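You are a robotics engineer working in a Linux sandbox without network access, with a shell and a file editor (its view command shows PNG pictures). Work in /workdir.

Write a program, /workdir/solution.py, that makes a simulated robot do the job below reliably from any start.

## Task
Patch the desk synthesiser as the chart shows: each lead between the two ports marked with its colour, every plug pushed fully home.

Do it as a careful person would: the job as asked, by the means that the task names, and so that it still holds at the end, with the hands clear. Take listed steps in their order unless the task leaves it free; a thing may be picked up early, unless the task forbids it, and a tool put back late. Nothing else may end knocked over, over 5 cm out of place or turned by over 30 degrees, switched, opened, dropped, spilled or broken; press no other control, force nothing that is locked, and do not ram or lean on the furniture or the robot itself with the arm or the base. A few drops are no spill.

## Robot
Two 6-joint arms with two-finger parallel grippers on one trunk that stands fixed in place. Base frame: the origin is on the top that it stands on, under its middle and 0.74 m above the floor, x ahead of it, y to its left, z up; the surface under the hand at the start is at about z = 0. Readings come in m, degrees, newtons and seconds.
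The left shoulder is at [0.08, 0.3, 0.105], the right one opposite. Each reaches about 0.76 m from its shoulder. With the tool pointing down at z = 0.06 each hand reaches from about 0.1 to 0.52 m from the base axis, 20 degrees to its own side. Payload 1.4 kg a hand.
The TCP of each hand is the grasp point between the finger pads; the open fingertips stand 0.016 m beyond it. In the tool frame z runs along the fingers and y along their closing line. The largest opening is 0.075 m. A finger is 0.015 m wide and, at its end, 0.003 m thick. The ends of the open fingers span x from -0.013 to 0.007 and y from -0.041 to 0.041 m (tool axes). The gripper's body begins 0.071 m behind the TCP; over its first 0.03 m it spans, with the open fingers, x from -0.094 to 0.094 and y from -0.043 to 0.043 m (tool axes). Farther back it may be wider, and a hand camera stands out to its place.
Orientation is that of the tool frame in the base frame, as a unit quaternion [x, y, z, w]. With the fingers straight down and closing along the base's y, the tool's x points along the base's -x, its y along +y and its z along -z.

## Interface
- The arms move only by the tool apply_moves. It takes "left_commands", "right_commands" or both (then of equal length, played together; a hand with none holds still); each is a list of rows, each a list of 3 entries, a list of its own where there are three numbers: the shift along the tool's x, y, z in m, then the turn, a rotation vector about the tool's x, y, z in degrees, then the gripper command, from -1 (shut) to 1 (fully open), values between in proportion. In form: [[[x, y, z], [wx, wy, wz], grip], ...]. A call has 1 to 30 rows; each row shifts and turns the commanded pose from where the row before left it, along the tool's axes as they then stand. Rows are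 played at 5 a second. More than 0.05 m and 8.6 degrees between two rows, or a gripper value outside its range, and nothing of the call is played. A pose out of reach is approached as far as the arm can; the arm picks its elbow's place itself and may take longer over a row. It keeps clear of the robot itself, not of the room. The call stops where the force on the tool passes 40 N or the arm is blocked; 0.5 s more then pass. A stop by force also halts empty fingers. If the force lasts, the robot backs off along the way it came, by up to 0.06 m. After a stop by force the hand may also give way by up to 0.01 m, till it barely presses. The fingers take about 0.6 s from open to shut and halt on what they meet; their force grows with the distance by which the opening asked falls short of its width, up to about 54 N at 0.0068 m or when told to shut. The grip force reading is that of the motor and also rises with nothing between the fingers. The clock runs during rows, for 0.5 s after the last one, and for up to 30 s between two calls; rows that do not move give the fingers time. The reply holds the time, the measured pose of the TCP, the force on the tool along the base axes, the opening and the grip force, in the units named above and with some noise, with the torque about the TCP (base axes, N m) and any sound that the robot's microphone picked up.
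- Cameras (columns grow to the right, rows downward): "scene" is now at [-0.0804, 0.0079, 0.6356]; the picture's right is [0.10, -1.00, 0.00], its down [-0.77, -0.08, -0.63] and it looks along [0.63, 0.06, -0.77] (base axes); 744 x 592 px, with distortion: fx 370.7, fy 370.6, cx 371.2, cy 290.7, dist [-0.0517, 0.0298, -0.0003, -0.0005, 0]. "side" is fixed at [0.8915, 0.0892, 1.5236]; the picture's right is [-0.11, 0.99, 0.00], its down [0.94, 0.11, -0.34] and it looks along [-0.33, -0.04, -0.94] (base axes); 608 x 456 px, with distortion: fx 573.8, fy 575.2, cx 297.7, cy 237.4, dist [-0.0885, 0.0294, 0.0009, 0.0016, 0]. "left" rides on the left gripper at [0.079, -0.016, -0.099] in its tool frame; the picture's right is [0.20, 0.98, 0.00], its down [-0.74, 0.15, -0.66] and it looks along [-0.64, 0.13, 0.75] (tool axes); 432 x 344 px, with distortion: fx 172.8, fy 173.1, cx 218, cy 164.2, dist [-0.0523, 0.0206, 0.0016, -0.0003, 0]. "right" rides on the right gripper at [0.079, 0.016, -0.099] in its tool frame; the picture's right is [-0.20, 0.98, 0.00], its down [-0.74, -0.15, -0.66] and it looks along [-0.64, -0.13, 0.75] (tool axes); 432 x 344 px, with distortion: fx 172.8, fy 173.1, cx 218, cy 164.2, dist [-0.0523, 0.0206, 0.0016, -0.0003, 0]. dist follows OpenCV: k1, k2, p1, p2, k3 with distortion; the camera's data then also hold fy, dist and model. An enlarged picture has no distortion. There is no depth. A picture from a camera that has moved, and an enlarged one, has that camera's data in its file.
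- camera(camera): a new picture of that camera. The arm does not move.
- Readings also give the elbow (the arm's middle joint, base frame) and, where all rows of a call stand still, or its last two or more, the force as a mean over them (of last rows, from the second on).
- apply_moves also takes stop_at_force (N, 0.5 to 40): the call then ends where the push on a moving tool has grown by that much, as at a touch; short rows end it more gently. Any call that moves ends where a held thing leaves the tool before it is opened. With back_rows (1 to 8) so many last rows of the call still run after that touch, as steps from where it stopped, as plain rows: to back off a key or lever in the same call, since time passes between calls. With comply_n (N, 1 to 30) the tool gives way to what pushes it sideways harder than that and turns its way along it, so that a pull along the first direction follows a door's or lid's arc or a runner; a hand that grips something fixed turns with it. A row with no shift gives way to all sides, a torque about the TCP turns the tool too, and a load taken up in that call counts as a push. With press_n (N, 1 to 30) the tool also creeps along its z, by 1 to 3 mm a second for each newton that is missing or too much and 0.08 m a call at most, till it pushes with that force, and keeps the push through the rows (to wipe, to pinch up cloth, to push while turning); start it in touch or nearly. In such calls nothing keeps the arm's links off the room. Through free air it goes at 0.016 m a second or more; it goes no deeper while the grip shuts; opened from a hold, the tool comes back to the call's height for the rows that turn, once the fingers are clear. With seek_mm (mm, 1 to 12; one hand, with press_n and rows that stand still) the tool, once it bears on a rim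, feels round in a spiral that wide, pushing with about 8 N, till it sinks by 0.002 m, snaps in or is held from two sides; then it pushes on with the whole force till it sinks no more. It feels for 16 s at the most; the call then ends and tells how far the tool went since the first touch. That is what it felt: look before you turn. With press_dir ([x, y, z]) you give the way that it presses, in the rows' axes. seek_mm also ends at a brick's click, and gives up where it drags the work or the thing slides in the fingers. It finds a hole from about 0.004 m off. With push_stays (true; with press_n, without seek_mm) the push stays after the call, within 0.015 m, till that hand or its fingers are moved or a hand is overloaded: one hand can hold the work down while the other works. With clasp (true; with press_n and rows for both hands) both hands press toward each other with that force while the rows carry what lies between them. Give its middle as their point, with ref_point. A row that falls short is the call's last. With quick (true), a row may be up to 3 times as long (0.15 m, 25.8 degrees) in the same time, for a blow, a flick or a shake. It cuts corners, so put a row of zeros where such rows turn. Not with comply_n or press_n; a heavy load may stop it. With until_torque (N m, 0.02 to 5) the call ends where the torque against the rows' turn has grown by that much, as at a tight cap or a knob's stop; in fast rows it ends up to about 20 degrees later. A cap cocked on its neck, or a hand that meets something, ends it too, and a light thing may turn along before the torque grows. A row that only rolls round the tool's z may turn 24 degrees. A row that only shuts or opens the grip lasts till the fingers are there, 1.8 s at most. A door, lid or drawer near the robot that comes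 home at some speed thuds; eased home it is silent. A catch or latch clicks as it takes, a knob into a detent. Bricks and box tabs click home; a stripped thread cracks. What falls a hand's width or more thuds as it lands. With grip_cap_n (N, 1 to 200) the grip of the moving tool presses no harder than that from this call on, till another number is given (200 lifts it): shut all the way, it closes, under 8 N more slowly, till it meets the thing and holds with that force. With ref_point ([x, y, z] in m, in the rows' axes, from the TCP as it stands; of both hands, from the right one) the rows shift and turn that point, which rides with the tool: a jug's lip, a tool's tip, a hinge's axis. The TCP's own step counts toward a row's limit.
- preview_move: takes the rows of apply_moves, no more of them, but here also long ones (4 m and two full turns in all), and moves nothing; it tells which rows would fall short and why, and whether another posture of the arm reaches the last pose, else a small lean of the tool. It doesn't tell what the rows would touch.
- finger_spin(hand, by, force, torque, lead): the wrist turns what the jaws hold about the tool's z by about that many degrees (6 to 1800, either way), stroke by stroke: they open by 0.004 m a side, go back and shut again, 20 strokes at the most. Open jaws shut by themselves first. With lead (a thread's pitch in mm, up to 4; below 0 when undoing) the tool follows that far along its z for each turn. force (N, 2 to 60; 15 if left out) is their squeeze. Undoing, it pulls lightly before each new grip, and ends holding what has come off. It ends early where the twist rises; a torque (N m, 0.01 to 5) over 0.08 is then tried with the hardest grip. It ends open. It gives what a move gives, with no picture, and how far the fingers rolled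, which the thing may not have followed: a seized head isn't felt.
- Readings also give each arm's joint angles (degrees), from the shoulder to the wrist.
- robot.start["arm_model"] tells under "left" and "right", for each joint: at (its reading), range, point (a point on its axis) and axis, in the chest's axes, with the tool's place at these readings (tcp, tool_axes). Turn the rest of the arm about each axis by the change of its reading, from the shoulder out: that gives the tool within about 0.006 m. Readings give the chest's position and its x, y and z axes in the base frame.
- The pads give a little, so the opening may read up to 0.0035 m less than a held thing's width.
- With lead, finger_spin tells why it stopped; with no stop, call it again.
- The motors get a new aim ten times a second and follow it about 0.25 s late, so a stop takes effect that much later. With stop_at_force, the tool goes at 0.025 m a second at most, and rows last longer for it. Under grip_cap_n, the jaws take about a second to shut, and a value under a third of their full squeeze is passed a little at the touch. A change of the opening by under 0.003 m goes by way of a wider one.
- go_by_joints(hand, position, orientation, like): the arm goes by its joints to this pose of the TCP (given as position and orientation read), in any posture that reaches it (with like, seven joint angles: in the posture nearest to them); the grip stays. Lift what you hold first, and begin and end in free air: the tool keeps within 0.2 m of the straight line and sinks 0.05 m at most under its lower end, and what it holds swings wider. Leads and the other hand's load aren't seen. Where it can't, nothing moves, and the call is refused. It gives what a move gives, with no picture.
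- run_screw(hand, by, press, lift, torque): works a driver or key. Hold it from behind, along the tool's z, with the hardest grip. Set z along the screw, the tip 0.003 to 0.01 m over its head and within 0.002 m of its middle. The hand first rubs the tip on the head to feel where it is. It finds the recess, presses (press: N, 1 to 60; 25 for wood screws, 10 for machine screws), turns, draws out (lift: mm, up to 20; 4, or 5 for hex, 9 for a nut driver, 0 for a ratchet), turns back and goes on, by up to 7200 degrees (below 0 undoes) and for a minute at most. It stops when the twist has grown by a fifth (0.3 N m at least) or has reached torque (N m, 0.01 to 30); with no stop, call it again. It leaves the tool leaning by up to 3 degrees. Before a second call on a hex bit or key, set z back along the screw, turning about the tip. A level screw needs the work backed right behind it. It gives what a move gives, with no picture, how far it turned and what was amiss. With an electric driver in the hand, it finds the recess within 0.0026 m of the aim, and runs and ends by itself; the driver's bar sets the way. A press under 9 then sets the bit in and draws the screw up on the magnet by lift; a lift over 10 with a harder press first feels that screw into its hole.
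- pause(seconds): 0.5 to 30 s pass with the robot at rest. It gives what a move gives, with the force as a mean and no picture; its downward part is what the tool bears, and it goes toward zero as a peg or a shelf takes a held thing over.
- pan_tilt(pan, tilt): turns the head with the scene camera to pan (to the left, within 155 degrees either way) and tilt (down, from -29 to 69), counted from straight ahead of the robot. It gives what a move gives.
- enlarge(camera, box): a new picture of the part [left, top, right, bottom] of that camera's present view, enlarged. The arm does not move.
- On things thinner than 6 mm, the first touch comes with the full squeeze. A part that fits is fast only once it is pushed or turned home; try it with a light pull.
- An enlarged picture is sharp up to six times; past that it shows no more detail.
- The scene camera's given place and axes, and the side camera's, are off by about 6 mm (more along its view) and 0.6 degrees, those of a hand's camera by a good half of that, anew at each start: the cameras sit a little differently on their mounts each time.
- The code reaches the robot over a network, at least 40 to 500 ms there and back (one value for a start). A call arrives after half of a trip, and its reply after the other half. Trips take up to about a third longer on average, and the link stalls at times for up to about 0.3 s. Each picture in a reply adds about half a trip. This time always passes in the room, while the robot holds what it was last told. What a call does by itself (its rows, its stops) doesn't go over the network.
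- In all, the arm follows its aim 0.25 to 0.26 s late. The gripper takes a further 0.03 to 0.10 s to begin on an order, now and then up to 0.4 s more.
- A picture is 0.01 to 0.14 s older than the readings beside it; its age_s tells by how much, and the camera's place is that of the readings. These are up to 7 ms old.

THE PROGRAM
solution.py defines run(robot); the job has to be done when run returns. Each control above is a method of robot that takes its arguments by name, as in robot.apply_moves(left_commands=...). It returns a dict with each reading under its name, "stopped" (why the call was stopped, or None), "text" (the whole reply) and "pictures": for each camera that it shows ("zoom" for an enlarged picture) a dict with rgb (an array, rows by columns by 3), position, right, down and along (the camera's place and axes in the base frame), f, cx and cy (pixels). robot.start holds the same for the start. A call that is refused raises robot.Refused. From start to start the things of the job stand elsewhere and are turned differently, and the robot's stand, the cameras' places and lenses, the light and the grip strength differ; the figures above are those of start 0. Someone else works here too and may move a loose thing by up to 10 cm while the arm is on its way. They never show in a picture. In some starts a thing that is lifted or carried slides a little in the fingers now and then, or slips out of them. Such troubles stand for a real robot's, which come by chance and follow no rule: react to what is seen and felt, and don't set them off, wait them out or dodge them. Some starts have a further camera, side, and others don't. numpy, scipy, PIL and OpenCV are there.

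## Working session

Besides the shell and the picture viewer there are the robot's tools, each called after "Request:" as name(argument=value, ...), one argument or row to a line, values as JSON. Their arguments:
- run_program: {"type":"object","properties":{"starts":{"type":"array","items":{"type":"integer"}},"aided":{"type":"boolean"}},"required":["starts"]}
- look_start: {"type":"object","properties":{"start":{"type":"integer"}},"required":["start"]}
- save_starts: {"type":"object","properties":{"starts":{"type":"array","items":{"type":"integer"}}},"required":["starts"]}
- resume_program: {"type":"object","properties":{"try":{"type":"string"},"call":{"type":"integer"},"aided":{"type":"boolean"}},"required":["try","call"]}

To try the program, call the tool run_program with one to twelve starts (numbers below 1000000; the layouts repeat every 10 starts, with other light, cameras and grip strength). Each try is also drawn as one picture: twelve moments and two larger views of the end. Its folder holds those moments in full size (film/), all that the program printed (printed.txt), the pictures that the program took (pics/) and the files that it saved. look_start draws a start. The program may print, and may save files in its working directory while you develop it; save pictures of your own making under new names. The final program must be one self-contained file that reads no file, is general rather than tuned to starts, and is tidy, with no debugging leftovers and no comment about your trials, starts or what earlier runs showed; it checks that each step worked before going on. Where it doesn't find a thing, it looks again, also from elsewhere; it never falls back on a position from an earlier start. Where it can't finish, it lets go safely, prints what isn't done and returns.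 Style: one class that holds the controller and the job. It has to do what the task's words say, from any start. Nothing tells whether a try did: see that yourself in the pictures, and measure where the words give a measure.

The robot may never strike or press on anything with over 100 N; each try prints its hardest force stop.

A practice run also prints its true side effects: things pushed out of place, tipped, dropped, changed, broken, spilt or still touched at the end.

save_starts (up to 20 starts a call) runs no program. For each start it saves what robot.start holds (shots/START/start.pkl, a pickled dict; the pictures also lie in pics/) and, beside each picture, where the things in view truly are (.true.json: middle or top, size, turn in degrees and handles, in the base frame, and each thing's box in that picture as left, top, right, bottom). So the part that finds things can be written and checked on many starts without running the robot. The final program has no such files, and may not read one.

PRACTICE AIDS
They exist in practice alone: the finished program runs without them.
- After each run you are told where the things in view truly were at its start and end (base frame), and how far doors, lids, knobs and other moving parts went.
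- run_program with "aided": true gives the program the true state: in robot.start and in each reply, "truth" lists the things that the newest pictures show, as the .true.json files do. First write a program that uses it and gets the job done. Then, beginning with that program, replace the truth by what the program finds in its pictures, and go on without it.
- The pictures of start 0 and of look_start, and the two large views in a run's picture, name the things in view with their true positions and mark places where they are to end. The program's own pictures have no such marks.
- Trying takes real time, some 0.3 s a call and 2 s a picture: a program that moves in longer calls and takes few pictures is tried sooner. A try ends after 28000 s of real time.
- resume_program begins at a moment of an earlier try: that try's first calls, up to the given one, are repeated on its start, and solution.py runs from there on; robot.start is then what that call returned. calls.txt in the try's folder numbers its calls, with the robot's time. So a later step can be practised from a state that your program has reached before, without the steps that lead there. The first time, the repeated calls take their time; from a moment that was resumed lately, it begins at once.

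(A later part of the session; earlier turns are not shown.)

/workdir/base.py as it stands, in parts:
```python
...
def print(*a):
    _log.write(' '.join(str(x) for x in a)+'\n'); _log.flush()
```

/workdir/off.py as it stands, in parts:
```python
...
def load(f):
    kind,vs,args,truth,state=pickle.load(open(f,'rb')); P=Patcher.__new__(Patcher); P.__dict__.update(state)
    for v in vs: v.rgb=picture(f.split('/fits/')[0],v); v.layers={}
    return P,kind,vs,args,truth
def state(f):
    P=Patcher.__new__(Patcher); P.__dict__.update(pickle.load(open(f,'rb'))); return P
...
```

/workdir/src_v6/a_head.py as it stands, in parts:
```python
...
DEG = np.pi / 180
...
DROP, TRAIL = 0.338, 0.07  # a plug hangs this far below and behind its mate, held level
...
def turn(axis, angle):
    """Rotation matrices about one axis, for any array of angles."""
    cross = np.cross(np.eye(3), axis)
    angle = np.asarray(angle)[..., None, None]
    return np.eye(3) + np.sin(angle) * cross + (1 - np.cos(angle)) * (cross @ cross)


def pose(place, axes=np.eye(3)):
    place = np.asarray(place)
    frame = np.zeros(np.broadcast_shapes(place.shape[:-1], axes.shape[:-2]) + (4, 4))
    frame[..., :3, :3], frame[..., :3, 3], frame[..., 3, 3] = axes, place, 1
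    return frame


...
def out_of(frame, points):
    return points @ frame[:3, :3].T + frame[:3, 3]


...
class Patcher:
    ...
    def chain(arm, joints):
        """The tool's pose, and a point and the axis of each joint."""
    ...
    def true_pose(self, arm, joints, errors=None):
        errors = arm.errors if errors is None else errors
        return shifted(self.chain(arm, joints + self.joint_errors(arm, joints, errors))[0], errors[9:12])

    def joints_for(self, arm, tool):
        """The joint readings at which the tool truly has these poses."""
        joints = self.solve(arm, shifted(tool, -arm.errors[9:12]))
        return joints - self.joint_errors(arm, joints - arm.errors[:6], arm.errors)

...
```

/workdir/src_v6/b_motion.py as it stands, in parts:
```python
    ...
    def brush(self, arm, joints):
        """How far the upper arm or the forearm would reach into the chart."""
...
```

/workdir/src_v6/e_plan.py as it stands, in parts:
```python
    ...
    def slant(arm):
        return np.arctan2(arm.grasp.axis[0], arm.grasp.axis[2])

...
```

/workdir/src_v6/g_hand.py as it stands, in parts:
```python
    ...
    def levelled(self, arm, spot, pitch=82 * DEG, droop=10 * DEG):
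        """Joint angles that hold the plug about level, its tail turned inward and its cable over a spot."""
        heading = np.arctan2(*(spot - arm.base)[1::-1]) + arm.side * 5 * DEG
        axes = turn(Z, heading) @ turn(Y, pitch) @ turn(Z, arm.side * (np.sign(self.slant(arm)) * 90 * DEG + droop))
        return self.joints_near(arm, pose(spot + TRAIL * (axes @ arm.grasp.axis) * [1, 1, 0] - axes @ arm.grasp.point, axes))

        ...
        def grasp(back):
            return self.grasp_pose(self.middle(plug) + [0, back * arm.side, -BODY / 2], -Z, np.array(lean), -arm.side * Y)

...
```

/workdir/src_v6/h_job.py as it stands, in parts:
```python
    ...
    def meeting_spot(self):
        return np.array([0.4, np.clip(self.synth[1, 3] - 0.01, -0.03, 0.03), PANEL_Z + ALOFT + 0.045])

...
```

```bash
cd /workdir && cat src/c_vision.py src/d_plugs.py
```

```text
    # Cameras

    @staticmethod
    def camera_pose(picture):
        axes = np.array([picture["right"], picture["down"], picture["along"]]).T
        return pose(picture["position"], Rotation.from_matrix(axes).as_matrix())

    def camera_frame(self, camera):
        if camera == "scene":
            return self.scene_fix @ self.camera_pose(self.lenses["scene"])
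        arm = self.arms[camera]
        return self.tool(arm) @ arm.mount @ twist(arm.errors[12:])

    def look(self, camera, targets, margin=0.02):
        """An enlarged view of one or more places, as far as the camera takes them in."""
        lens, frame = self.lenses[camera], self.camera_frame(camera)
        whole = SimpleNamespace(frame=frame, f=lens["f"], centre=[lens["cx"], lens["cy"]])
        full = np.array(lens["rgb"].shape[1::-1])
        rim = np.reshape(targets, (-1, 1, 3)) + margin * np.r_[frame[:3, :2].T, -frame[:3, :2].T]
        rim = np.clip(project(whole, rim.reshape(-1, 3)), 0, full)
        half = full / 2 * np.clip((np.ptp(rim, axis=0) / full).max(), 1 / 7, 1)
        middle = np.clip((rim.min(0) + rim.max(0)) / 2, half, full - half)
        box = np.r_[middle - half, middle + half].round().astype(int).tolist()
        picture = self.robot.enlarge(camera=camera, box=box)["pictures"]["zoom"]
        return SimpleNamespace(camera=camera, frame=frame, rgb=picture["rgb"].astype(np.float32) / 255,
                               f=picture["f"], centre=np.array([picture["cx"], picture["cy"]]), layers={},
                               hands=[(arm, self.tool(arm), self.opening(arm)) for arm in self.arms.values()])

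    # Panel and chart

    @staticmethod
    def ink(view, frame, middle, half, step):
        """A face-on map of the dark print round a point of a plane."""
        xs, ys = (np.arange(-round(h / step), round(h / step) + 1) * step for h in half)
        points = out_of(frame, grid(xs, ys, [0])[:, :, 0] + middle)
        shown = in_picture(view, points)
        grey = sample(view, view.rgb, points).mean(-1)
        paper = cv2.morphologyEx(grey, cv2.MORPH_CLOSE, np.ones((int(0.011 / step) | 1,) * 2))
        return (paper - grey) / (paper + 0.08) * shown

    @staticmethod
    def ring(step, radius, hole):
        reach = round(0.0108 / step)
        r = norm(grid(*[np.arange(-reach, reach + 1) * step] * 2))
        soft = max(0.0006, 0.8 * step)
        return (0.8 * ramp(hole - r, -soft / 2, soft / 2) + 0.6 * np.exp(-((r - radius) / soft) ** 2)).astype("f4")

    @staticmethod
    def best_shift(responses, spots, step):
        """Where a pattern of spots meets the most response, each in its map: mean and shift."""
        total = sum(np.roll(response, -(spot[:2] / step).round().astype(int), (0, 1))
                    for response, spot in zip(responses, spots)) / len(spots)
        index = np.unravel_index(total.argmax(), total.shape)
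        return total.max(), np.append((index - (np.array(total.shape) - 1) / 2) * step, 0)

    @staticmethod
    def widened(response):
        return cv2.GaussianBlur(cv2.dilate(np.maximum(response, 0) ** 2, np.ones((7, 7))), (0, 0), 1.5)

    def search_panel(self, view, guess, reach, turns):
        """The pose near the guess at which the panel's marks show best in this view."""
        ink, responses = self.ink(view, guess, 0, (reach + 0.09, reach + 0.14), 0.0008), []
        for _, pattern in self.marks:
            pattern = cv2.GaussianBlur(pattern, (3, 3), 0)[::2, ::2]
            padded = np.pad(ink, [(size // 2, (size - 1) // 2) for size in pattern.shape])
            responses.append(self.widened(cv2.matchTemplate(padded, pattern, cv2.TM_CCOEFF_NORMED)))
        spots = np.array([middle for middle, _ in self.marks])
        fits = [(*self.best_shift(responses, spots @ turn(Z, yaw).T, 0.0008), yaw) for yaw in turns]
        _, shift, yaw = max(fits, key=lambda fit: fit[0])
        return guess @ pose(shift, turn(Z, yaw))

    def match_marks(self, view, synth, reach, least=0.66):
        """The panel's marks that show within reach of where they should, and their pixels."""
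        step, found, pixels = 0.0004, [], []
        for middle, pattern in self.marks:
            half = (np.array(pattern.shape) // 2) * step
            if not in_picture(view, out_of(synth, middle + grid([-1, 1], [-1, 1], [0]) * [*half, 0] * 0.7)).all():
                continue
            match = cv2.matchTemplate(self.ink(view, synth, middle, half + reach, step), pattern, cv2.TM_CCOEFF_NORMED)
            i, j = np.unravel_index(match.argmax(), match.shape)
            if match[i, j] < least or not (0 < i < len(match) - 1 and 0 < j < match.shape[1] - 1):
                continue
            fine = [(a - c) / min(2 * (a - 2 * b + c), -1e-9)
                    for a, b, c in (match[i - 1:i + 2, j], match[i, j - 1:j + 2])]
            shift = (np.add((i, j), fine) - (np.array(match.shape) - 1) / 2) * step
            found.append(middle)
            pixels.append(project(view, out_of(synth, middle + [*shift, 0])))
        return np.reshape(found, (-1, 3)), np.reshape(pixels, (-1, 2))

    def register(self, view, slack=0.003):
        """Corrects the view's pose by the marks on the panel; returns how many of them agree."""
        first, motion = view.frame, np.zeros(6)
        spread = np.repeat([slack, 3 * slack], 3)

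        def misses(motion):
            view.frame = first @ twist(motion * spread)
            return np.r_[(project(view, out_of(self.synth, found)) - pixels).ravel() / 0.4, motion]

        for reach in (0.014, 0.003):
            found, pixels = self.match_marks(view, self.synth, reach)
            for loss in ("soft_l1", "cauchy"):
                motion = least_squares(misses, motion, loss=loss, f_scale=1.5, max_nfev=40).x
            agreeing = (norm(misses(motion)[:-6].reshape(-1, 2)) < 3).sum()
        if agreeing < 2:
            view.frame = first
        return agreeing

    def find_panel(self):
        """Finds the synthesiser, corrects the head camera by it and learns its lettering."""
        ahead = pose([0.43, 0, PANEL_Z])
        for pan, tilt in ((0, 55), (-20, 50), (20, 50), (0, 40)):
            self.reading = self.robot.pan_tilt(pan=pan, tilt=tilt)
            self.lenses["scene"] = self.robot.camera(camera="scene")["pictures"]["scene"]
            view = self.look("scene", ahead[:3, 3], 0.28)
            self.marks = [(port, self.ring(0.0004, 0.0081, 0.0038)) for port in PORTS]
            self.synth = self.search_panel(view, ahead, 0.2, np.arange(-40, 41, 2) * DEG)
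            view = self.look("scene", self.synth[:3, 3], 0.13)
            if self.follow_panel(view, self.synth) and self.register(view) >= 12:
                self.scene_fix = view.frame @ np.linalg.inv(self.camera_pose(self.lenses["scene"]))
                for label in np.r_[PORTS + 0.0175 * X, PORTS[::3] - 0.027 * X]:
                    self.marks.append((label, self.ink(view, self.synth, label, (0.0072, 0.018), 0.0004)))
                self.mat = self.synth
                return
        raise Setback("the synthesiser was not found")

    def follow_panel(self, view, guess):
        """Slides and turns the synthesiser's pose on the desk till it fits a head camera view."""
        found, pixels = self.match_marks(view, guess, 0.008)
        if len(found) < 5:
            return False

        def moved(slide):
            return guess @ pose([*slide[:2], 0], turn(Z, slide[2]))

        fit = least_squares(lambda slide: (project(view, out_of(moved(slide), found)) - pixels).ravel(),
                            np.zeros(3), loss="soft_l1")
        if np.median(abs(fit.fun)) > 4:
            return False
        self.synth = moved(fit.x)
        return True

    def track_panel(self):
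        """Checks where the synthesiser stands now."""
        view = self.look("scene", self.synth[:3, 3], 0.13)
        if not self.follow_panel(view, self.synth):
            guess = self.search_panel(self.look("scene", self.synth[:3, 3], 0.25), self.synth, 0.13, np.arange(-30, 31, 2) * DEG)
            view = self.look("scene", guess[:3, 3], 0.13)
            if not self.follow_panel(view, guess):
                raise Setback("the synthesiser's ports do not show")
        for plug in self.plugs:
            if plug.port is not None:
                plug.point = np.append(self.hole(plug.port)[:2], plug.point[2])

    def panel_moved(self):
        """Whether the synthesiser has left the place where it was last seen."""
        before = out_of(self.synth, PORTS)
        try:
            self.track_panel()
        except Setback:
            return True
        return norm(out_of(self.synth, PORTS) - before).max() > 0.003

    def hole(self, port):
        return out_of(self.synth, PORTS[port])

    def learn_errors(self, arm, view):
        """Refits the arm's errors to all camera poses that the panel has shown so far."""
        arm.sightings.append((self.joints(arm), view.frame))
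        joints, frames = map(np.array, zip(*arm.sightings))
        spread = np.repeat([2 * DEG, 0.009, 0.002, 0.003, 0.005, 0.4 * DEG], [9, 2, 1, 2, 1, 3])
        probes = np.array([[0, 0, 0.04, 1], [0.06, 0, 0.16, 1], [-0.06, 0, 0.16, 1], [0, -0.08, 0.16, 1]]).T

        def misses(errors):
            cameras = self.true_pose(arm, joints, errors * spread) @ arm.mount @ twist((errors * spread)[12:])
            return np.r_[((cameras - frames) @ probes)[:, :3].ravel() / 0.0007, errors]

        arm.errors = least_squares(misses, arm.errors / spread, loss="soft_l1", f_scale=2).x * spread

    def read_chart(self, view):
        """Finds the chart in a view and notes the colour that it gives each port."""
        step, fits = 0.001, []
        for x, yaw in itertools.product(np.arange(0.2, 0.33, 0.012), np.arange(-12, 13, 3) * DEG):
            sheet = pose([x, 0, 0], turn(Z, yaw) @ SHEET_AXES) @ pose([-0.15, 0, 0])
            response = self.widened(self.dot_response(view, sheet, (0.15, 0.32), step))
            score, shift = self.best_shift(itertools.repeat(response), SHEET_DOTS + 0.15 * X, step)
            fits.append((score - abs(shift[0]), sheet @ pose(shift + 0.15 * X)))
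        sheet = max(fits, key=lambda fit: fit[0])[1]
        spots, scores = [], []
        for spot in SHEET_DOTS:
            response = self.dot_response(view, sheet @ pose(spot), (0.018, 0.018), step / 2)
            index = np.unravel_index(response.argmax(), response.shape)
            spots.append(spot + np.append(np.subtract(index, len(response) // 2) * step / 2, 0))
            scores.append(response.max())
        pixels = project(view, out_of(sheet, np.array(spots)))

        def standing(place):
            return pose([*place[:2], 0], turn(Z, place[2]) @ SHEET_AXES)

        fit = least_squares(lambda place: (project(view, out_of(standing(place), SHEET_DOTS)) - pixels).ravel(),
                            [*sheet[:2, 3], 0], loss="soft_l1")
        if min(scores[:15]) < 0.3 or np.median(abs(fit.fun)) > 2.5:
            return False
        patch = grid([-1, 0, 1], [-1, 0, 1], [0]).reshape(-1, 3) * 0.003
        spots = np.array(spots)[:, None] + patch
        fill = np.median(sample(view, view.rgb, out_of(sheet, spots)), 1)
        beside = np.concatenate([spots + 0.018 * Y, spots - 0.018 * Y], 1)
        paper = np.percentile(sample(view, view.rgb, out_of(sheet, beside)).mean(-1), 70, axis=1)
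        likeness = np.array([self.colour_map(fill[None], colour, 2)[0] for colour in COLOURS])
        likeness[-1] *= ramp(fill.mean(1) / (paper + 0.001), 0.8, 1.2)
        rows, ports = linear_sum_assignment(np.repeat(likeness[:, :15], 2, 0), maximize=True)
        if likeness[rows // 2, ports].min() < 0.1:
            return False
        self.chart = standing(fit.x)
        self.wanted = dict(zip(COLOURS, ports.reshape(-1, 2).tolist()))
        return True

    @staticmethod
    def dot_response(view, sheet, half, step):
        """A face-on map of how much each place of the sheet looks like the middle of a dot."""
        xs, ys = (np.arange(-round(h / step), round(h / step) + 1) * step for h in half)
        image = sample(view, view.rgb, out_of(sheet, grid(xs, ys, [0])[:, :, 0])).min(-1)
        down, across = np.gradient(cv2.GaussianBlur(image, (0, 0), 0.0006 / step))
        slope = (down + 1j * across) ** 2
        slope /= abs(slope) + (12 * step) ** 2
        offsets = grid(*[np.arange(-round(0.012 / step), round(0.012 / step) + 1) * step] * 2) @ [1, 1j]
        rim = np.exp(-((abs(offsets) - 0.0085) / 0.0016) ** 2)
        rim = rim / rim.sum() * np.exp(2j * np.angle(offsets))
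        return sum(cv2.matchTemplate(part(slope).astype("f4"), part(rim).astype("f4"), cv2.TM_CCORR)
                   for part in (np.real, np.imag))

    # Seeing plugs

    @staticmethod
    def colour_map(rgb, colour, leeway=1):
        """How much each pixel looks like the lead's colour, from 0 to 1."""
        hue, saturation, value = cv2.split(cv2.cvtColor(rgb, cv2.COLOR_RGB2HSV))
        if COLOURS[colour] is None:
            return ramp(saturation, 0.36, 0.2) * ramp(value, 0.15, 0.7)
        middle, spread, least = COLOURS[colour]
        off = abs((hue - middle + 180) % 360 - 180) / spread
        return ramp(off, 1.3 * leeway, 0.7 / leeway) * ramp(saturation, least - 0.08, least + 0.1) * ramp(value, 0.05, 0.14)

    def layers(self, view, colour, blur):
        """The view's colours and its likeness to the lead, blurred by so many pixels."""
        key = colour, max(round(2 * np.log2(blur)), -1)
        if key not in view.layers:
            layers = np.dstack([np.sqrt(view.rgb), self.colour_map(view.rgb, colour)]).astype(np.float32)
            view.layers[key] = cv2.GaussianBlur(layers, (0, 0), 2 ** (key[1] / 2))
        return view.layers[key]

    @staticmethod
    def outline(points, axes, eye):
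        """Samples of plugs' outlines as seen from the eye: place, outward direction, station."""
        sides = ([(t, BODY_RADIUS) for t in np.linspace(-0.002, 0.002 - BODY, 8)]
                 + [(t, SHAFT_RADIUS) for t in np.linspace(0.006, SHAFT - 0.003, 7)]
                 + [(-0.033, 0.00375), (-0.036, 0.0033)])
        rims = ([(-0.0001, 0.0068, a, 1) for a in (35, 50, 130, 145)]
                + [(0.0001 - BODY, 0.0068, a, -1) for a in (30, 40, 140, 150)]
                + [(SHAFT - 0.0029, SHAFT_RADIUS, a, 1) for a in range(45, 136, 15)])
        station, radius, angle, end = np.array([(*side, a, 0) for side in sides for a in (0, 180)] + rims).T
        axes = axes[..., None, :]
        middles = points[..., None, :] + station[:, None] * axes
        ray = unit(eye - middles)
        across = unit(np.cross(axes, ray))
        depth = np.cross(across, axes) * -np.sign(dot(ray, axes) * end)[..., None]
        cos, sin = np.cos(angle * DEG)[:, None], np.sin(angle * DEG)[:, None]
        lengthwise = np.cross(ray, across) * end[:, None]
        rounded = station[:, None] > 0
        outward = unit(across * cos * np.where(rounded, 1, abs(dot(ray, axes))[..., None] + 1e-6) + lengthwise * sin)
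        return middles + radius[:, None] * np.where(rounded, outward, across * cos + depth * sin), outward, station

    def hidden(self, view, points):
        """Which points a hand, an arm, the synthesiser or the picture's edge hides."""
        eye = view.frame[:3, 3]
        steps = np.cumsum(np.linspace(0.001, 0.008, 20) if view.camera in HANDS else np.linspace(0.001, 0.028, 32))
        sight = points[..., None, :] + unit(eye - points)[..., None, :] * steps[:, None]
        blocked = box_distance(into(self.synth, sight), [-0.128, -0.16, -0.05], [0.08, 0.16, 0]) < 0
        for arm, tool, opening in view.hands:
            x, y, z = np.moveaxis(into(tool, sight), -1, 0)
            back, out = 0.018 - z, abs(y) - opening / 2
            within = (back > 0) & (back < 0.18) & (x < 0.008) & (x > np.maximum(-0.009 - 1.2 * back, -0.096))
            blocked |= within & np.where(back < 0.075, (out > -0.0008) & (out < 0.005 + 0.35 * back), abs(y) < 0.045)
            if view.camera != arm.hand:
                links = self.chain(arm, self.solve(arm, tool))[1][1:5]
                for start, end in zip(links, links[1:]):
                    blocked |= line_distance(sight, start, end) < 0.035
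        return blocked.any(-1) | ~in_picture(view, points)

    def edge_strength(self, colour, inner, outer, station):
        """How much pairs of samples just inside and outside an outline speak for it."""
        contrast = norm(inner[..., :3] - outer[..., :3])
        likeness = inner[..., 3] * (1 - (0.8 if COLOURS[colour] else 0.2) * outer[..., 3])
        metal = 1 - inner[..., 3] * (0.8 if COLOURS[colour] else 0)
        return contrast / (contrast + 0.06) * np.where(station > 0, metal, likeness)

    def edge_samples(self, view, colour, points, axes, gap):
        """Samples at a gap inside and outside the outlines of supposed plugs, and their stations."""
        places, outward, station = self.outline(points, axes, view.frame[:3, 3])
        layers = self.layers(view, colour, 0.45 * gap * view.f / max(into(view.frame, points)[..., 2].mean(), 0.05))
        shown = in_picture(view, places + 2 * gap * outward)[..., None]
        return *(sample(view, layers, places + side * gap * outward) * shown for side in (-1, 1)), station

    def plug_scores(self, view, colour, points, axes, gap):
        """The edge strength along the outlines of supposed plugs, with gap as the tolerance.

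        On the desk, only its darkness tells a shaft from a white cable.
        """
        inner, outer, station = self.edge_samples(view, colour, points, axes, gap)
        scores = self.edge_strength(colour, inner, outer, station)
        if not COLOURS[colour] and points[..., 2].mean() < ALOFT:
            layers = self.layers(view, colour, 0.001 * view.f / norm(points - view.frame[:3, 3]).mean())
            light = sample(view, layers, points[..., None, :] + station[:, None] * axes[..., None, :])[..., :3].min(-1)
            darker = ramp(light[..., BODY_SIDES].max(-1, keepdims=True) - light, 0.05, 0.17)
            scores *= np.where(station > 0, 0.2 + 0.8 * darker, 1)
        return scores

    def hanging_scores(self, view, colour, points, axis, gap):
        """How well supposed plugs stand out from any background: even in colour, with both sides showing."""
        inner, outer, station = self.edge_samples(view, colour, points, axis, gap)
        edges = self.edge_strength(colour, inner, outer, station)
        scores = 0.3 + edges[..., SHOULDER.start:].mean(-1)
        for part in (BODY_SIDES, SHAFT_SIDES):
            sides = inner[..., part, :3].reshape(points.shape[:-1] + (-1, 2, 3))
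            even = 1 / (1 + (norm(sides - np.median(sides, -3, keepdims=True)) / 0.08) ** 2)
            scores = scores * np.sqrt((edges[..., part].reshape(even.shape) * even).prod(-1)).mean(-1)
        return scores

    def held_scores(self, view, colour, points, axes):
        """How well supposed plugs show by what stands out of the fingers: an even shaft, its tip and its shoulder."""
        inner, outer, _ = self.edge_samples(view, colour, points, axes, 0.0011)
        edges = 1 - 1 / (1 + (norm((inner - outer)[..., :3]) / 0.06) ** 2)
        coloured = edges * (inner[..., 3] if COLOURS[colour] else 0.5 + 0.5 * inner[..., 3])
        metal = edges - 0.8 * coloured if COLOURS[colour] else edges
        shaft = inner[:, SHAFT_SIDES, :3].reshape(len(points), -1, 2, 3)
        sides = metal[:, SHAFT_SIDES].reshape(shaft.shape[:3]) / (1 + (norm(shaft - np.median(shaft, 1)[:, None]) / 0.1) ** 2)
        tip = edges[:, TIP] / (1 + (norm(inner[:, TIP, :3] - shaft[:, -1:].mean(2)) / 0.15) ** 2)
        return sides.prod(2).mean(1) * (1 + tip.mean(1) + coloured[:, SHOULDER].mean(1)) / 2 + 0.3 * coloured[:, BODY_SIDES].mean(1)

    def scatter_fit(self, views, colour, place, spread):
        """The plug pose that fits best among those that place makes of parameters round zero."""
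        tries = self.random.normal(size=(700, len(spread))) * spread
        for gap, width in ((0.0022, 0.35), (0.0016, 0.18), (0.001, 0.08), (0.0007, 0)):
            points, axes = place(tries)
            scores = sum(self.plug_scores(view, colour, points, axes, gap).mean(-1) for view in views)
            best = tries[np.argsort(-scores)[:12]]
            tries = np.r_[best, np.repeat(best, 25, 0) + self.random.normal(size=(300, len(spread))) * spread * width]
        return points[scores.argmax()], axes[scores.argmax()]

    def edge_fit(self, views, colour, point, axis, ties=(), drift=np.zeros(3), slack=0.0005, reach=0.0012):
        """Fits a plug to the edges near its outline; returns point, axis, drift and scores.

        A tie (station, normal, offset, tolerance) keeps a point of the axis near a plane.
        The drift, about as large as slack, is how far off a hand's camera sees the plug.
        """
        def seen_at(view):
            return point + drift * (view.camera in HANDS)

        offsets = np.arange(-34, 35) * 0.0001
        shown = [~self.hidden(view, self.outline(seen_at(view), axis, view.frame[:3, 3])[0]) for view in views]
        for width in np.r_[np.geomspace(reach, 0.00025, 9), 0.00025]:
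            rows = [np.eye(9)[6:] / slack, np.eye(9)[:6] / np.repeat([0.003, 0.1, 1], 3), [np.r_[0 * X, axis, 0 * X] * 1e4]]
            sides = [-drift / slack, np.zeros(7)]
            for station, normal, offset, tolerance in ties:
                rows.append([np.r_[normal, station * normal, 0 * X] / tolerance])
                sides.append([(offset - (point + station * axis) @ normal) / tolerance])
            for view, seen in zip(views, shown):
                places, outward, station = self.outline(seen_at(view), axis, view.frame[:3, 3])
                pixel = norm(point - view.frame[:3, 3]) / view.f
                lag = 2 * int(np.clip(round(1.2 * pixel / 0.0001), 3, 10))
                profile = sample(view, self.layers(view, colour, 0.7),
                                 places[:, None] + outward[:, None] * offsets[:, None])
                middles = offsets[lag // 2:-lag // 2]
                contrast = norm(profile[:, :-lag, :3] - profile[:, lag:, :3])
                weight = self.edge_strength(colour, profile[:, :-lag], profile[:, lag:], station[:, None]) ** 2
                weight *= np.exp(-0.5 * (middles / max(width, pixel)) ** 2)
                shift = (weight * contrast) @ middles / ((weight * contrast).sum(1) + 1e-9)
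                trust = np.sqrt(weight.max(1)) * seen / (0.0002 + 0.5 * pixel)
                rows.append(np.c_[outward, station[:, None] * outward, outward * (view.camera in HANDS)] * trust[:, None])
                sides.append(1.3 * shift * trust)
            change = np.linalg.lstsq(np.concatenate(rows), np.concatenate(sides), rcond=None)[0]
            point, axis, drift = point + change[:3], unit(axis + change[3:6]), drift + change[6:]
        scores = np.array([self.plug_scores(view, colour, seen_at(view), axis, 0.0007) for view in views]) * shown
        body, shaft = (scores[:, part].sum() / max(np.array(shown)[:, part].sum(), 8)
                       for part in (station < 0, station > 0))
        return SimpleNamespace(point=point, axis=axis, drift=drift, body=body, shaft=shaft, score=body ** 0.6 * shaft ** 0.4)

    def ground(self, points):
        """The height of the desk, the mat or the panel under the points."""
        on_mat = box_distance(into(self.mat, points)[..., :2], [-0.18, -0.405], [0.163, 0.405]) < 0
        on_panel = box_distance(into(self.synth, points)[..., :2], [-0.128, -0.16], [0.08, 0.16]) < 0
        return np.where(on_panel, PANEL_Z, MAT_Z * on_mat)

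    def blobs(self, view, colour, middle, reach):
        """Where things of the colour and as thick as a plug's body would rest on the desk."""
        offsets = np.arange(-reach, reach, 0.001)
        points = grid(offsets, offsets, [0])[:, :, 0] + middle
        layers = sample(view, self.layers(view, colour, 0.7), points)
        likeness = layers[..., 3] * (1 if COLOURS[colour] else 2 * layers[..., :3].min(-1) ** 2)
        thick, wide = (cv2.morphologyEx(likeness, cv2.MORPH_OPEN, cv2.getStructuringElement(cv2.MORPH_ELLIPSE, (k, k)))
                       for k in (9, 29))
        strength = cv2.GaussianBlur(thick - wide, (0, 0), 6)
        peaks = (strength == cv2.dilate(strength, np.ones((15, 15)))) & (strength > 0.08)
        eye = view.frame[:3, 3]
        rays = (points[peaks] - eye)[:, None]
        sight = eye + rays * (np.arange(0.07, 0.0065, -0.001)[:, None] - eye[2]) / rays[..., 2:]
        resting = sight[np.arange(len(rays)), np.argmax(sight[..., 2] < self.ground(sight) + BODY_RADIUS + 0.0005, 1)]
        able = (into(self.mat, resting)[:, 0] < 0.17) & (self.chart_distance(resting) > 0.02)
        if not COLOURS[colour]:
            able &= resting[:, 2] < 0.03
        return resting[able & ~self.hidden(view, resting)]

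    def likely_plugs(self, view, colour, middle, reach):
        """For each blob, the plug lying or leaning there whose outline shows best."""
        tries = grid([-0.005, 0, 0.005], [-0.002, 0.002], [0], HEADINGS[::2], [0, 0.6]).reshape(-1, 5)
        guesses = []
        for resting in self.blobs(view, colour, middle, reach):
            scores = self.plug_scores(view, colour, *self.leaning(view, resting, tries), 0.0025).mean(-1)
            guesses.append(SimpleNamespace(camera=view.camera, resting=resting, score=scores.max()))
        return guesses

    @staticmethod
    def leaning(view, resting, tries):
        """Plugs seen at a resting place, from shifts along, across and up, heading and dip."""
        along, across, up, heading, dip = tries.T
        level, ray = turn(Z, heading), view.frame[:3, 3] - resting
        axes = (level @ turn(Y, dip))[..., 0]
        rise = np.maximum(0.044 * abs(np.sin(dip)) - 0.005, 0) + np.maximum(up, 0)
        return (resting + (along + BODY / 2)[:, None] * axes + across[:, None] * level[..., 1]
                + rise[:, None] * ray / ray[2]), axes

    def spot_plugs(self, colour, guesses, found):
        """Takes a close look at the best guesses and adds the loose plugs that show, up to two."""
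        for guess in sorted(guesses, key=lambda guess: -guess.score)[:5]:
            eye = self.camera_frame(guess.camera)[:3, 3]
            if len(found) == 2 or guess.score < 0.25:
                break
            if any(line_distance(self.middle(each), eye, guess.resting) < 0.014 for each in found):
                continue
            fit = self.fit_on_ray(self.look(guess.camera, guess.resting, 0.065), colour, guess.resting)
            if (fit.score > 0.42 and fit.body > (0.4 if COLOURS[colour] else 0.5)
                    and all(norm(self.middle(fit) - self.middle(each)) > 0.012 for each in found)):
                found.append(fit)

    def fit_on_ray(self, view, colour, resting):
        """Fits a plug whose body shows in the view as if it rested at this place."""
        tries = grid(np.linspace(-0.009, 0.009, 5), [-0.003, 0, 0.003], [0], HEADINGS[::2], [0, 0.5, 1]).reshape(-1, 5)
        scores = self.plug_scores(view, colour, *self.leaning(view, resting, tries), 0.002).mean(-1)
        flat, fits = tries[:, 4] == 0, []
        ahead = np.cos(tries[:, 3] - tries[np.argmax(scores * flat), 3]) > 0
        for group, dip in ((flat & ahead, 0.1), (flat & ~ahead, 0.1), (~flat, 0.3)):
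            best = tries[np.argmax(scores * group)]
            start = self.scatter_fit([view], colour, lambda change: self.leaning(view, resting, best + change),
                                     np.array([0.003, 0.002, 0.012, 0.15, dip]))
            fits.append(self.rested([view], colour, self.edge_fit([view], colour, *start)))
        return max(fits, key=lambda fit: fit.score)

    def rested(self, views, colour, fit, slack=0.0005):
        """Refits a loose plug as resting on what is under it: flat, unless a tilt fits clearly better."""
        stations = np.array([SHAFT - 0.001, 0, -BODY])
        points = fit.point + stations[:, None] * fit.axis
        rest = self.ground(points) + norm(fit.axis[:2]) * np.array([SHAFT_RADIUS, BODY_RADIUS, BODY_RADIUS])
        lowest = np.argmin(points[:, 2] - rest)
        if abs(points[lowest, 2] - rest[lowest]) > 0.015:
            return fit
        tilted = self.edge_fit(views, colour, fit.point, fit.axis, [(stations[lowest], Z, rest[lowest], 0.001)], fit.drift, slack)
        rays, height = points - views[0].frame[:3, 3], self.ground(self.middle(fit)) + BODY_RADIUS
        points = points + rays * (height - points[:, 2:]) / rays[:, 2:]
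        flat = self.edge_fit(views, colour, points[1], unit(points[0] - points[2]),
                             [(station, Z, height, 0.00005) for station in (0, -BODY)], fit.drift, slack)
        return flat if flat.score > 0.93 * tilted.score else tilted

    @staticmethod
    def middle(plug):
        return plug.point - plug.axis * BODY / 2
```

```bash
cd /workdir && cat off.py; ls runs/035_start41/ | head -50; grep -E "^chart|^synth" runs/035_start*/log.txt | sed -e 's/{.*}//' | cut -c1-220
```

```text
"""offline helpers"""
import numpy as np, cv2, pickle, glob, json, time, os, tools
np.set_printoptions(precision=4,suppress=True,linewidth=170)
exec(''.join(open(f).read() for f in sorted(glob.glob('/workdir/src/[a-z]_*.py'))))
class Fake:
    def __init__(s,st): s.start=pickle.load(open(f'/workdir/shots/{st}/start.pkl','rb'))
def mkview(P,cam,p,frame=None,hands=()):
    return SimpleNamespace(camera=cam,frame=P.camera_pose(p) if frame is None else frame,rgb=p['rgb'].astype('f4')/255,f=p['f'],centre=np.array([p['cx'],p['cy']]),layers={},hands=list(hands))
def draw(P,v,fits,size=300,half=0.05,at=None):
    c=project(v,fits[0].point if at is None else at); r=half*v.f/max(into(v.frame,fits[0].point if at is None else at)[2],.03); k=size/2/r
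    M=np.array([[k,0,size/2-k*c[0]],[0,k,size/2-k*c[1]]])
    im=cv2.warpAffine((v.rgb[...,::-1]*255).astype('u1'),M,(size,size),flags=2)
    for f in fits:
        pl,_,_=P.outline(f.point,f.axis,v.frame[:3,3])
        for u,h in zip(project(v,pl),P.hidden(v,pl)):
            cv2.circle(im,tuple(np.clip((M@[*u,1]*16),-1e6,1e6).astype(int)),16,(255,255,0) if h else (255,0,255),-1,16,4)
    if fits and hasattr(fits[0],'body'): cv2.putText(im,'%.2f %.2f'%(fits[0].body,fits[0].shaft),(2,14),0,.5,(0,255,255))
    return im
_pics={}
def picture(run,v):
    if run not in _pics:
        _pics[run]=[(f[:-5]+'.png',json.load(open(f))) for f in sorted(glob.glob(run+'/pics/*zoom.json'))]
    c=[f for f,j in _pics[run] if abs(j['f']-v.f)<.06 and abs(j['cx']-v.centre[0])<.06 and abs(j['cy']-v.centre[1])<.06]
    if len(c)>1 and hasattr(v,'sig'): c=[f for f in c if abs(int(cv2.imread(f).astype(int).sum())-v.sig)<50] or c
    return cv2.imread(c[-1])[...,::-1].astype('f4')/255
def load(f):
    kind,vs,args,truth,state=pickle.load(open(f,'rb')); P=Patcher.__new__(Patcher); P.__dict__.update(state)
    for v in vs: v.rgb=picture(f.split('/fits/')[0],v); v.layers={}
    return P,kind,vs,args,truth
def state(f):
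    P=Patcher.__new__(Patcher); P.__dict__.update(pickle.load(open(f,'rb'))); return P
def put(P,arm,q,opening=None):
    T=P.chain(arm,q)[0]; arm.command=T; P.reading=dict(P.reading)
    P.reading[arm.hand+'_position']=T[:3,3]; P.reading[arm.hand+'_orientation']=Rotation.from_matrix(T[:3,:3]).as_quat()
    if opening is not None: P.reading[arm.hand+'_gripper_width']=opening
calls.txt
film
film.png
fits
log.txt
pics
printed.txt
snaps
solution.py
state_114.pkl
state_166.pkl
state_180.pkl
state_233.pkl
state_249.pkl
state_268.pkl
state_274.pkl
state_310.pkl
state_359.pkl
state_39.pkl
state_400.pkl
state_416.pkl
state_473.pkl
state_527.pkl
state_55.pkl
state_581.pkl
state_80.pkl
state_prep.pkl
runs/035_start30/log.txt:chart 38 True  (array([0.276 , 0.0174, 0.    ]), np.float64(-2.3489013535185426))
runs/035_start30/log.txt:synth [0.4627 0.026  0.055 ] -0.4035486813792461 [array([0.0151, 0.0021]), array([0.0117, 0.0091])]
runs/035_start31/log.txt:chart 38 True  (array([ 0.2629, -0.0259,  0.    ]), np.float64(-1.5375541894852245))
runs/035_start31/log.txt:synth [0.4617 0.0277 0.055 ] -0.3995721003908533 [array([ 0.0139, -0.0004]), array([ 0.0112, -0.0032])]
runs/035_start32/log.txt:chart 38 True  (array([0.2534, 0.013 , 0.    ]), np.float64(0.5895575103105073))
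runs/035_start32/log.txt:synth [0.4428 0.0224 0.055 ] 0.09542042188893418 [array([-0.0038,  0.0041]), array([-0.0024, -0.0002])]
runs/035_start33/log.txt:chart 38 True  (array([0.2587, 0.0057, 0.    ]), np.float64(-3.611706562742126))
runs/035_start33/log.txt:synth [0.4465 0.0289 0.055 ] 0.6130747911106734 [array([0.0022, 0.0061]), array([-0.007 ,  0.0061])]
runs/035_start34/log.txt:chart 38 True  (array([0.2684, 0.0158, 0.    ]), np.float64(0.3424248823873856))
runs/035_start34/log.txt:synth [0.4417 0.0154 0.055 ] -0.37724423267359647 [array([-0.0086, -0.0044]), array([0.0019, 0.0018])]
runs/035_start35/log.txt:chart 38 True  (array([ 0.2724, -0.0286,  0.    ]), np.float64(1.795627145907156))
runs/035_start35/log.txt:synth [ 0.4605 -0.0791  0.055 ] -0.27818751347095794 [array([0.0276, 0.0064]), array([-0.0017,  0.    ])]
runs/035_start36/log.txt:chart 38 True  (array([0.2645, 0.0112, 0.    ]), np.float64(0.7776464854192783))
runs/035_start36/log.txt:synth [0.4547 0.0141 0.055 ] 0.431778720872394 [array([-0.0135, -0.008 ]), array([ 0.0066, -0.0062])]
runs/035_start37/log.txt:chart 38 True  (array([0.2771, 0.0065, 0.    ]), np.float64(0.17321061004115992))
runs/035_start37/log.txt:synth [0.4608 0.0148 0.055 ] -0.0993692753448173 [array([ 0.0205, -0.0091]), array([ 0.0112, -0.0086])]
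runs/035_start38/log.txt:chart 38 True  (array([0.27  , 0.0247, 0.    ]), np.float64(-0.6001805954357474))
runs/035_start38/log.txt:synth [0.4481 0.0152 0.055 ] 0.13123440045520712 [array([-0.0027, -0.0056]), array([ 0.0067, -0.0039])]
runs/035_start40/log.txt:chart 38 True  (array([0.251 , 0.0197, 0.    ]), np.float64(-3.6506259372926637))
runs/035_start40/log.txt:synth [0.4438 0.0309 0.055 ] 0.5439200515882862 [array([-0.0081,  0.001 ]), array([-0.0011,  0.009 ])]
runs/035_start41/log.txt:chart 38 True  (array([ 0.2466, -0.03  ,  0.    ]), np.float64(-3.8480249949709537))
runs/035_start41/log.txt:synth [0.4566 0.0324 0.055 ] 0.27274815565837024 [array([ 0.0061, -0.0001]), array([ 0.0118, -0.0029])]
runs/035_start45/log.txt:chart 42 True  (array([ 0.2541, -0.0362,  0.    ]), np.float64(0.6085772276607311))
runs/035_start45/log.txt:synth [ 0.4512 -0.0816  0.055 ] -0.07835514669553556 [array([0.0179, 0.0041]), array([-0.0109, -0.0036])]
```

```bash
cd /workdir && cat > h18.py <<'E'
from off import *
P=state('runs/035_start41/state_416.pkl')
arm=P.arms['right']; print(arm.errors[:9]/DEG,arm.errors[9:])
spot=P.meeting_spot()+DROP*Z
q=P.levelled(arm,spot); print(q/DEG, P.true_pose(arm,q)[:3,3], P.brush(arm,q))
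heading = np.arctan2(*(spot - arm.base)[1::-1]) + arm.side * 5 * DEG
for pitch in (82,90,98,106):
  axes = turn(Z, heading) @ turn(Y, pitch*DEG) @ turn(Z, arm.side * (np.sign(P.slant(arm)) * 90 * DEG + 10*DEG))
  T=pose(spot + TRAIL * (axes @ arm.grasp.axis) * [1, 1, 0] - axes @ arm.grasp.point, axes)
  j=P.joints_for(arm,T); print(T[:3,3],j/DEG,P.brush(arm,j+np.arange(0,25,3)[:,None]*[arm.side*DEG,0,0,0,0,0]))
  print(P.chain(arm,j+arm.errors[:6])[1][1:4])
print(out_of(P.chart,np.array([[0,-.21,0],[0,.21,0],[-.305,-.21,0],[-.305,.21,0]])))
E
python3 h18.py; python3 -c "
import json
for s in (1,2,3,5):
  d=json.load(open([f for f in __import__('glob').glob(f'/workdir/shots/{s}/pics/*scene.true.json')][0]))
  print([ (t['name'],t) for t in (d if isinstance(d,list) else d['things']) if 'plug' not in t['name']][:6])
" | cut -c1-900
```

```text
[-0.0857 -0.5351  1.1158  1.5201  0.8369  0.2222  0.4253  0.0407  0.3707] [ 0.0118 -0.0029  0.     -0.0002 -0.0004  0.0009  0.0014 -0.0041 -0.0031]
[  25.2988   11.3101   32.9608   35.3181   -9.4753 -101.4456] [ 0.532  -0.1611  0.5836] 0.003229281719823923
[0.4453 0.0009 0.5836] [  47.2988   11.3101   32.9593   35.3196   -9.4753 -101.4456] [0.0199 0.018  0.016  0.0138 0.0115 0.0091 0.0066 0.0041 0.0015]
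[[ 0.0736 -0.2854  0.1049]
 [ 0.1071 -0.2492  0.3643]
 [ 0.2279 -0.1187  0.5431]]
[0.4464 0.0018 0.5867] [  47.3354   25.9089   -1.1258   62.902    -9.5974 -100.2222] [0.0346 0.0321 0.0296 0.0262 0.0225 0.0187 0.0153 0.0119 0.0083]
[[ 0.0736 -0.2854  0.1049]
 [ 0.1504 -0.2023  0.3435]
 [ 0.2237 -0.123   0.5714]]
[0.4471 0.0023 0.5897] [ 47.2965  24.4949  -1.1255  72.4137  -9.473  -98.9991] [0.0358 0.0334 0.03   0.0262 0.0223 0.0184 0.0145 0.0108 0.0074]
[[ 0.0736 -0.2854  0.1049]
 [ 0.1464 -0.2067  0.3462]
 [ 0.216  -0.1316  0.5767]]
[0.4474 0.0026 0.5927] [ 47.1849  23.6354  -1.1252  81.3592  -9.111  -97.8323] [0.0365 0.0333 0.0295 0.0257 0.0219 0.0181 0.0143 0.0104 0.0067]
[[ 0.0736 -0.2854  0.1049]
 [ 0.1442 -0.2095  0.3478]
 [ 0.2115 -0.1371  0.5798]]
[[ 0.2607 -0.2395  0.    ]
 [ 0.2325  0.1795  0.    ]
 [ 0.1086 -0.2498  0.2641]
 [ 0.0803  0.1693  0.2641]]
[('green synthesiser lead', {'name': 'green synthesiser lead', 'centre': [0.344, -0.442, 0.003], 'corners': [[0.281, -0.438, 0.002], [0.408, -0.49, 0.007], [0.424, -0.445, 0.007], [0.293, -0.406, 0.002]], 'top_z': 0.007, 'box': [594, 279, 608, 341]}), ('red synthesiser lead', {'name': 'red synthesiser lead', 'centre': [0.522, -0.288, 0.012], 'corners': [[0.498, -0.211, 0.016], [0.505, -0.348, 0.011], [0.539, -0.348, 0.011], [0.546, -0.211, 0.016]], 'top_z': 0.016, 'box': [485, 228, 551, 250]}), ('yellow synthesiser lead', {'name': 'yellow synthesiser lead', 'centre': [0.402, -0.288, 0.012], 'corners': [[0.378, -0.21, 0.016], [0.385, -0.348, 0.011], [0.419, -0.348, 0.011], [0.426, -0.21, 0.016]], 'top_z': 0.016, 'box': [492, 270, 563, 295]}), ('blue synthesiser lead', {'name': 'blue synthesiser lead', 'centre': [0.523, 0.355, 0.012], 'corners': [[0.506, 0.415, 0.011], [0.499, 0.277, 0.016
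[('green synthesiser lead', {'name': 'green synthesiser lead', 'centre': [0.222, -0.467, 0.003], 'corners': [[0.16, -0.471, 0.002], [0.293, -0.506, 0.007], [0.303, -0.459, 0.007], [0.167, -0.437, 0.002]], 'top_z': 0.007, 'box': [619, 330, 632, 357]}), ('red synthesiser lead', {'name': 'red synthesiser lead', 'centre': [0.518, -0.301, 0.012], 'corners': [[0.494, -0.224, 0.016], [0.501, -0.361, 0.011], [0.535, -0.361, 0.011], [0.542, -0.224, 0.016]], 'top_z': 0.016, 'box': [482, 200, 541, 220]}), ('yellow synthesiser lead', {'name': 'yellow synthesiser lead', 'centre': [0.398, -0.301, 0.012], 'corners': [[0.374, -0.224, 0.016], [0.381, -0.361, 0.011], [0.415, -0.361, 0.011], [0.422, -0.224, 0.016]], 'top_z': 0.016, 'box': [488, 238, 552, 261]}), ('blue synthesiser lead', {'name': 'blue synthesiser lead', 'centre': [0.518, 0.341, 0.012], 'corners': [[0.501, 0.401, 0.011], [0.494, 0.264, 0.0
[('green synthesiser lead', {'name': 'green synthesiser lead', 'centre': [0.221, -0.539, 0.003], 'corners': [[0.161, -0.558, 0.002], [0.18, -0.587, 0.002], [0.298, -0.517, 0.007], [0.272, -0.477, 0.007]], 'top_z': 0.007, 'box': [627, 282, 680, 333]}), ('red synthesiser lead', {'name': 'red synthesiser lead', 'centre': [0.518, -0.301, 0.012], 'corners': [[0.494, -0.224, 0.016], [0.501, -0.361, 0.011], [0.535, -0.361, 0.011], [0.542, -0.224, 0.016]], 'top_z': 0.016, 'box': [461, 181, 525, 201]}), ('yellow synthesiser lead', {'name': 'yellow synthesiser lead', 'centre': [0.398, -0.301, 0.012], 'corners': [[0.374, -0.224, 0.016], [0.381, -0.361, 0.011], [0.415, -0.361, 0.011], [0.422, -0.224, 0.016]], 'top_z': 0.016, 'box': [470, 220, 538, 242]}), ('blue synthesiser lead', {'name': 'blue synthesiser lead', 'centre': [0.518, 0.341, 0.012], 'corners': [[0.501, 0.401, 0.011], [0.494, 0.264, 0.0
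[('green synthesiser lead', {'name': 'green synthesiser lead', 'centre': [0.14, -0.508, 0.003], 'corners': [[0.079, -0.494, 0.002], [0.195, -0.567, 0.007], [0.219, -0.525, 0.007], [0.096, -0.464, 0.002]], 'top_z': 0.007, 'box': [555, 278, 581, 336]}), ('red synthesiser lead', {'name': 'red synthesiser lead', 'centre': [0.518, -0.401, 0.012], 'corners': [[0.494, -0.324, 0.016], [0.501, -0.461, 0.011], [0.535, -0.461, 0.011], [0.542, -0.324, 0.016]], 'top_z': 0.016, 'box': [444, 188, 494, 205]}), ('yellow synthesiser lead', {'name': 'yellow synthesiser lead', 'centre': [0.398, -0.401, 0.012], 'corners': [[0.374, -0.324, 0.016], [0.381, -0.461, 0.011], [0.415, -0.461, 0.011], [0.422, -0.324, 0.016]], 'top_z': 0.016, 'box': [456, 218, 511, 237]}), ('blue synthesiser lead', {'name': 'blue synthesiser lead', 'centre': [0.518, 0.241, 0.012], 'corners': [[0.501, 0.301, 0.011], [0.494, 0.164, 0.0
```

View /workdir/runs/035_start41/film.png

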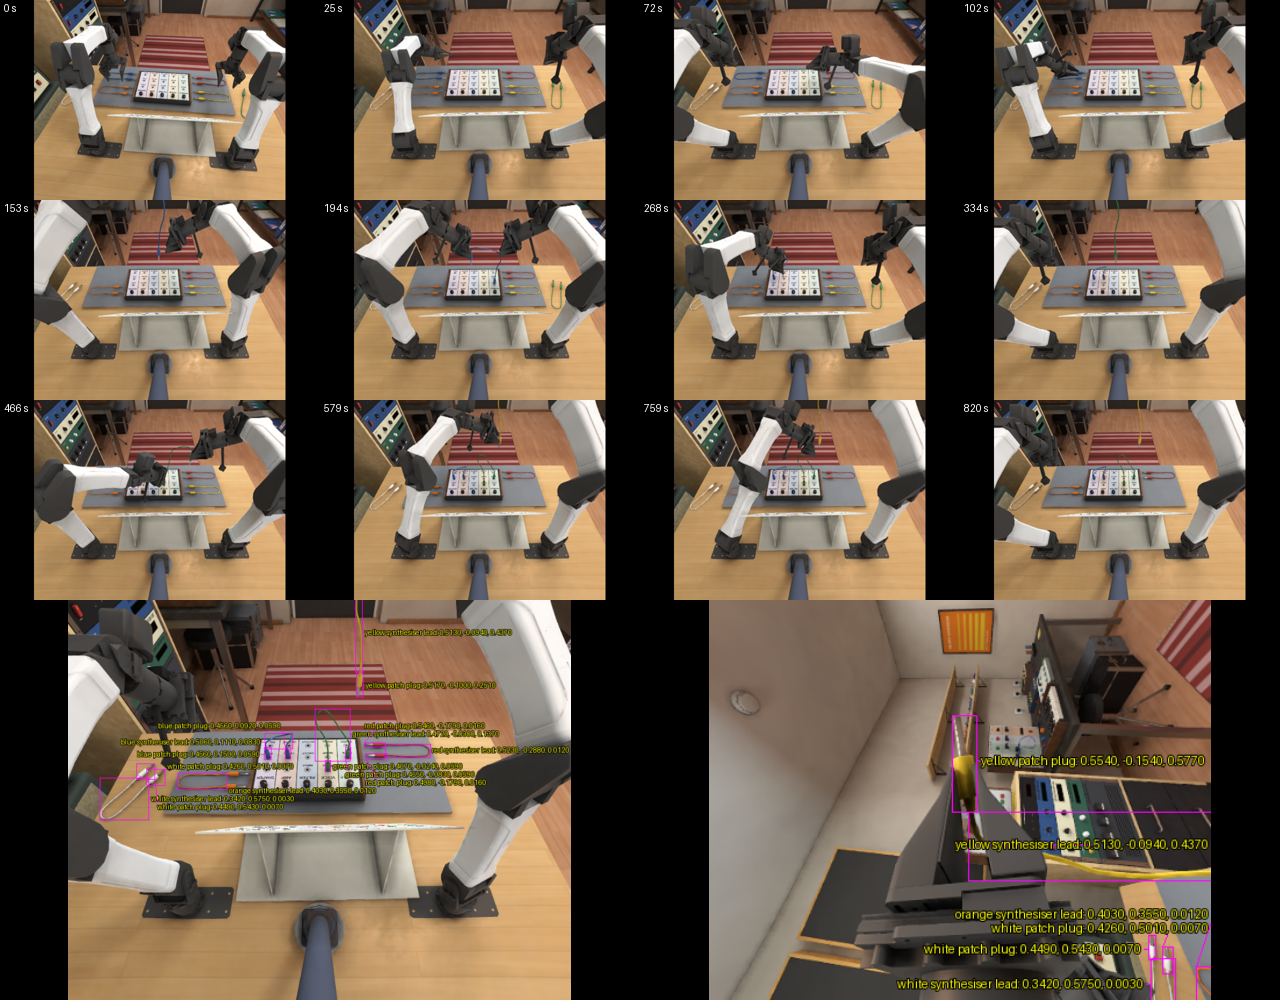

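```bash
cd /workdir && python3 -c "
import json,glob
for s in range(10):
  fs=glob.glob(f'/workdir/shots/{s}/pics/*.true.json'); seen={}
  for f in fs:
    d=json.load(open(f))
    for t in (d if isinstance(d,list) else d['things']):
      if 'plug' not in t['name'] and 'lead' not in t['name']: seen[t['name']]={k:v for k,v in t.items() if k not in('name','box')}
  print(s,seen)
" | cut -c1-700; head -c 1500 runs/035_start45/calls.txt; sed -n 160,176p runs/035_start45/calls.txt | cut -c1-250; ls shots | tr '\n' ' '
```

```text
0 {}
1 {}
2 {}
3 {}
4 {}
5 {}
6 {}
7 {}
8 {}
9 {}
1 1.3 s pan_tilt
2 1.6 s camera
3 2.0 s enlarge
4 3.5 s enlarge
5 5.8 s apply_moves
6 8.0 s apply_moves
7 12.1 s apply_moves
8 12.3 s enlarge
9 15.3 s apply_moves
10 15.6 s enlarge
11 19.8 s apply_moves
12 20.1 s enlarge
13 23.5 s apply_moves
14 23.7 s enlarge
15 26.4 s apply_moves
16 26.6 s enlarge
17 28.8 s apply_moves
18 29.1 s enlarge
19 31.4 s apply_moves
20 31.7 s enlarge
21 33.7 s apply_moves
22 34.0 s enlarge
23 37.1 s apply_moves
24 37.4 s enlarge
25 41.9 s apply_moves
26 45.8 s apply_moves
27 46.0 s enlarge
28 48.9 s apply_moves
29 49.2 s enlarge
30 55.7 s apply_moves
31 56.0 s enlarge
32 59.9 s apply_moves
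33 60.2 s enlarge
34 64.6 s apply_moves
35 64.9 s enlarge
36 69.2 s apply_moves
37 69.5 s enlarge
38 71.7 s apply_moves
39 72.0 s enlarge
40 76.6 s apply_moves
41 81.7 s apply_moves
42 82.0 s enlarge
43 91.6 s apply_moves
44 91.9 s enlarge
45 92.4 s enlarge
46 92.8 s enlarge
47 93.3 s enlarge
48 94.3 s enlarge
49 95.4 s enlarge
50 99.8 s apply_moves
51 100.1 s enlarge
52 100.5 s enlarge
53 104.9 s apply_moves
54 105.2 s enlarge
55 105.6 s enlarge
56 107.5 s apply_moves
57 108.7 s apply_moves
58 109.7 s apply_moves
59 110.7 s apply_moves
60 111.7 s apply_moves
61 113.1 s apply_moves
62 115.1 s apply_moves
63 121.9 s apply_moves
64 126.6 s apply_moves
65 132.4 s apply_moves
66 136.1 s apply_moves
67 140.9 s pause
68 141.2 s enlarge
69 141.6 s enlarge
70 147.0 s apply_moves
71 147.3 s enlarge
72 147.7 s enlarge
73 151.2 s apply_moves
74 152.2 s apply_moves
75 153.2 160 252.7 s apply_moves
161 253.0 s enlarge
162 253.4 s enlarge
163 254.0 s enlarge
164 257.7 s apply_moves
165 260.1 s apply_moves
166 260.4 s enlarge
167 260.9 s enlarge
168 262.6 s apply_moves
169 263.8 s apply_moves
170 265.0 s apply_moves
171 266.4 s apply_moves
172 267.6 s apply_moves
173 268.6 s apply_moves
174 270.1 s apply_moves
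175 271.1 s go_by_joints
176 272.7 s apply_moves
0 1 10 11 12 13 14 15 16 17 18 19 2 3 4 5 6 7 8 9 
```

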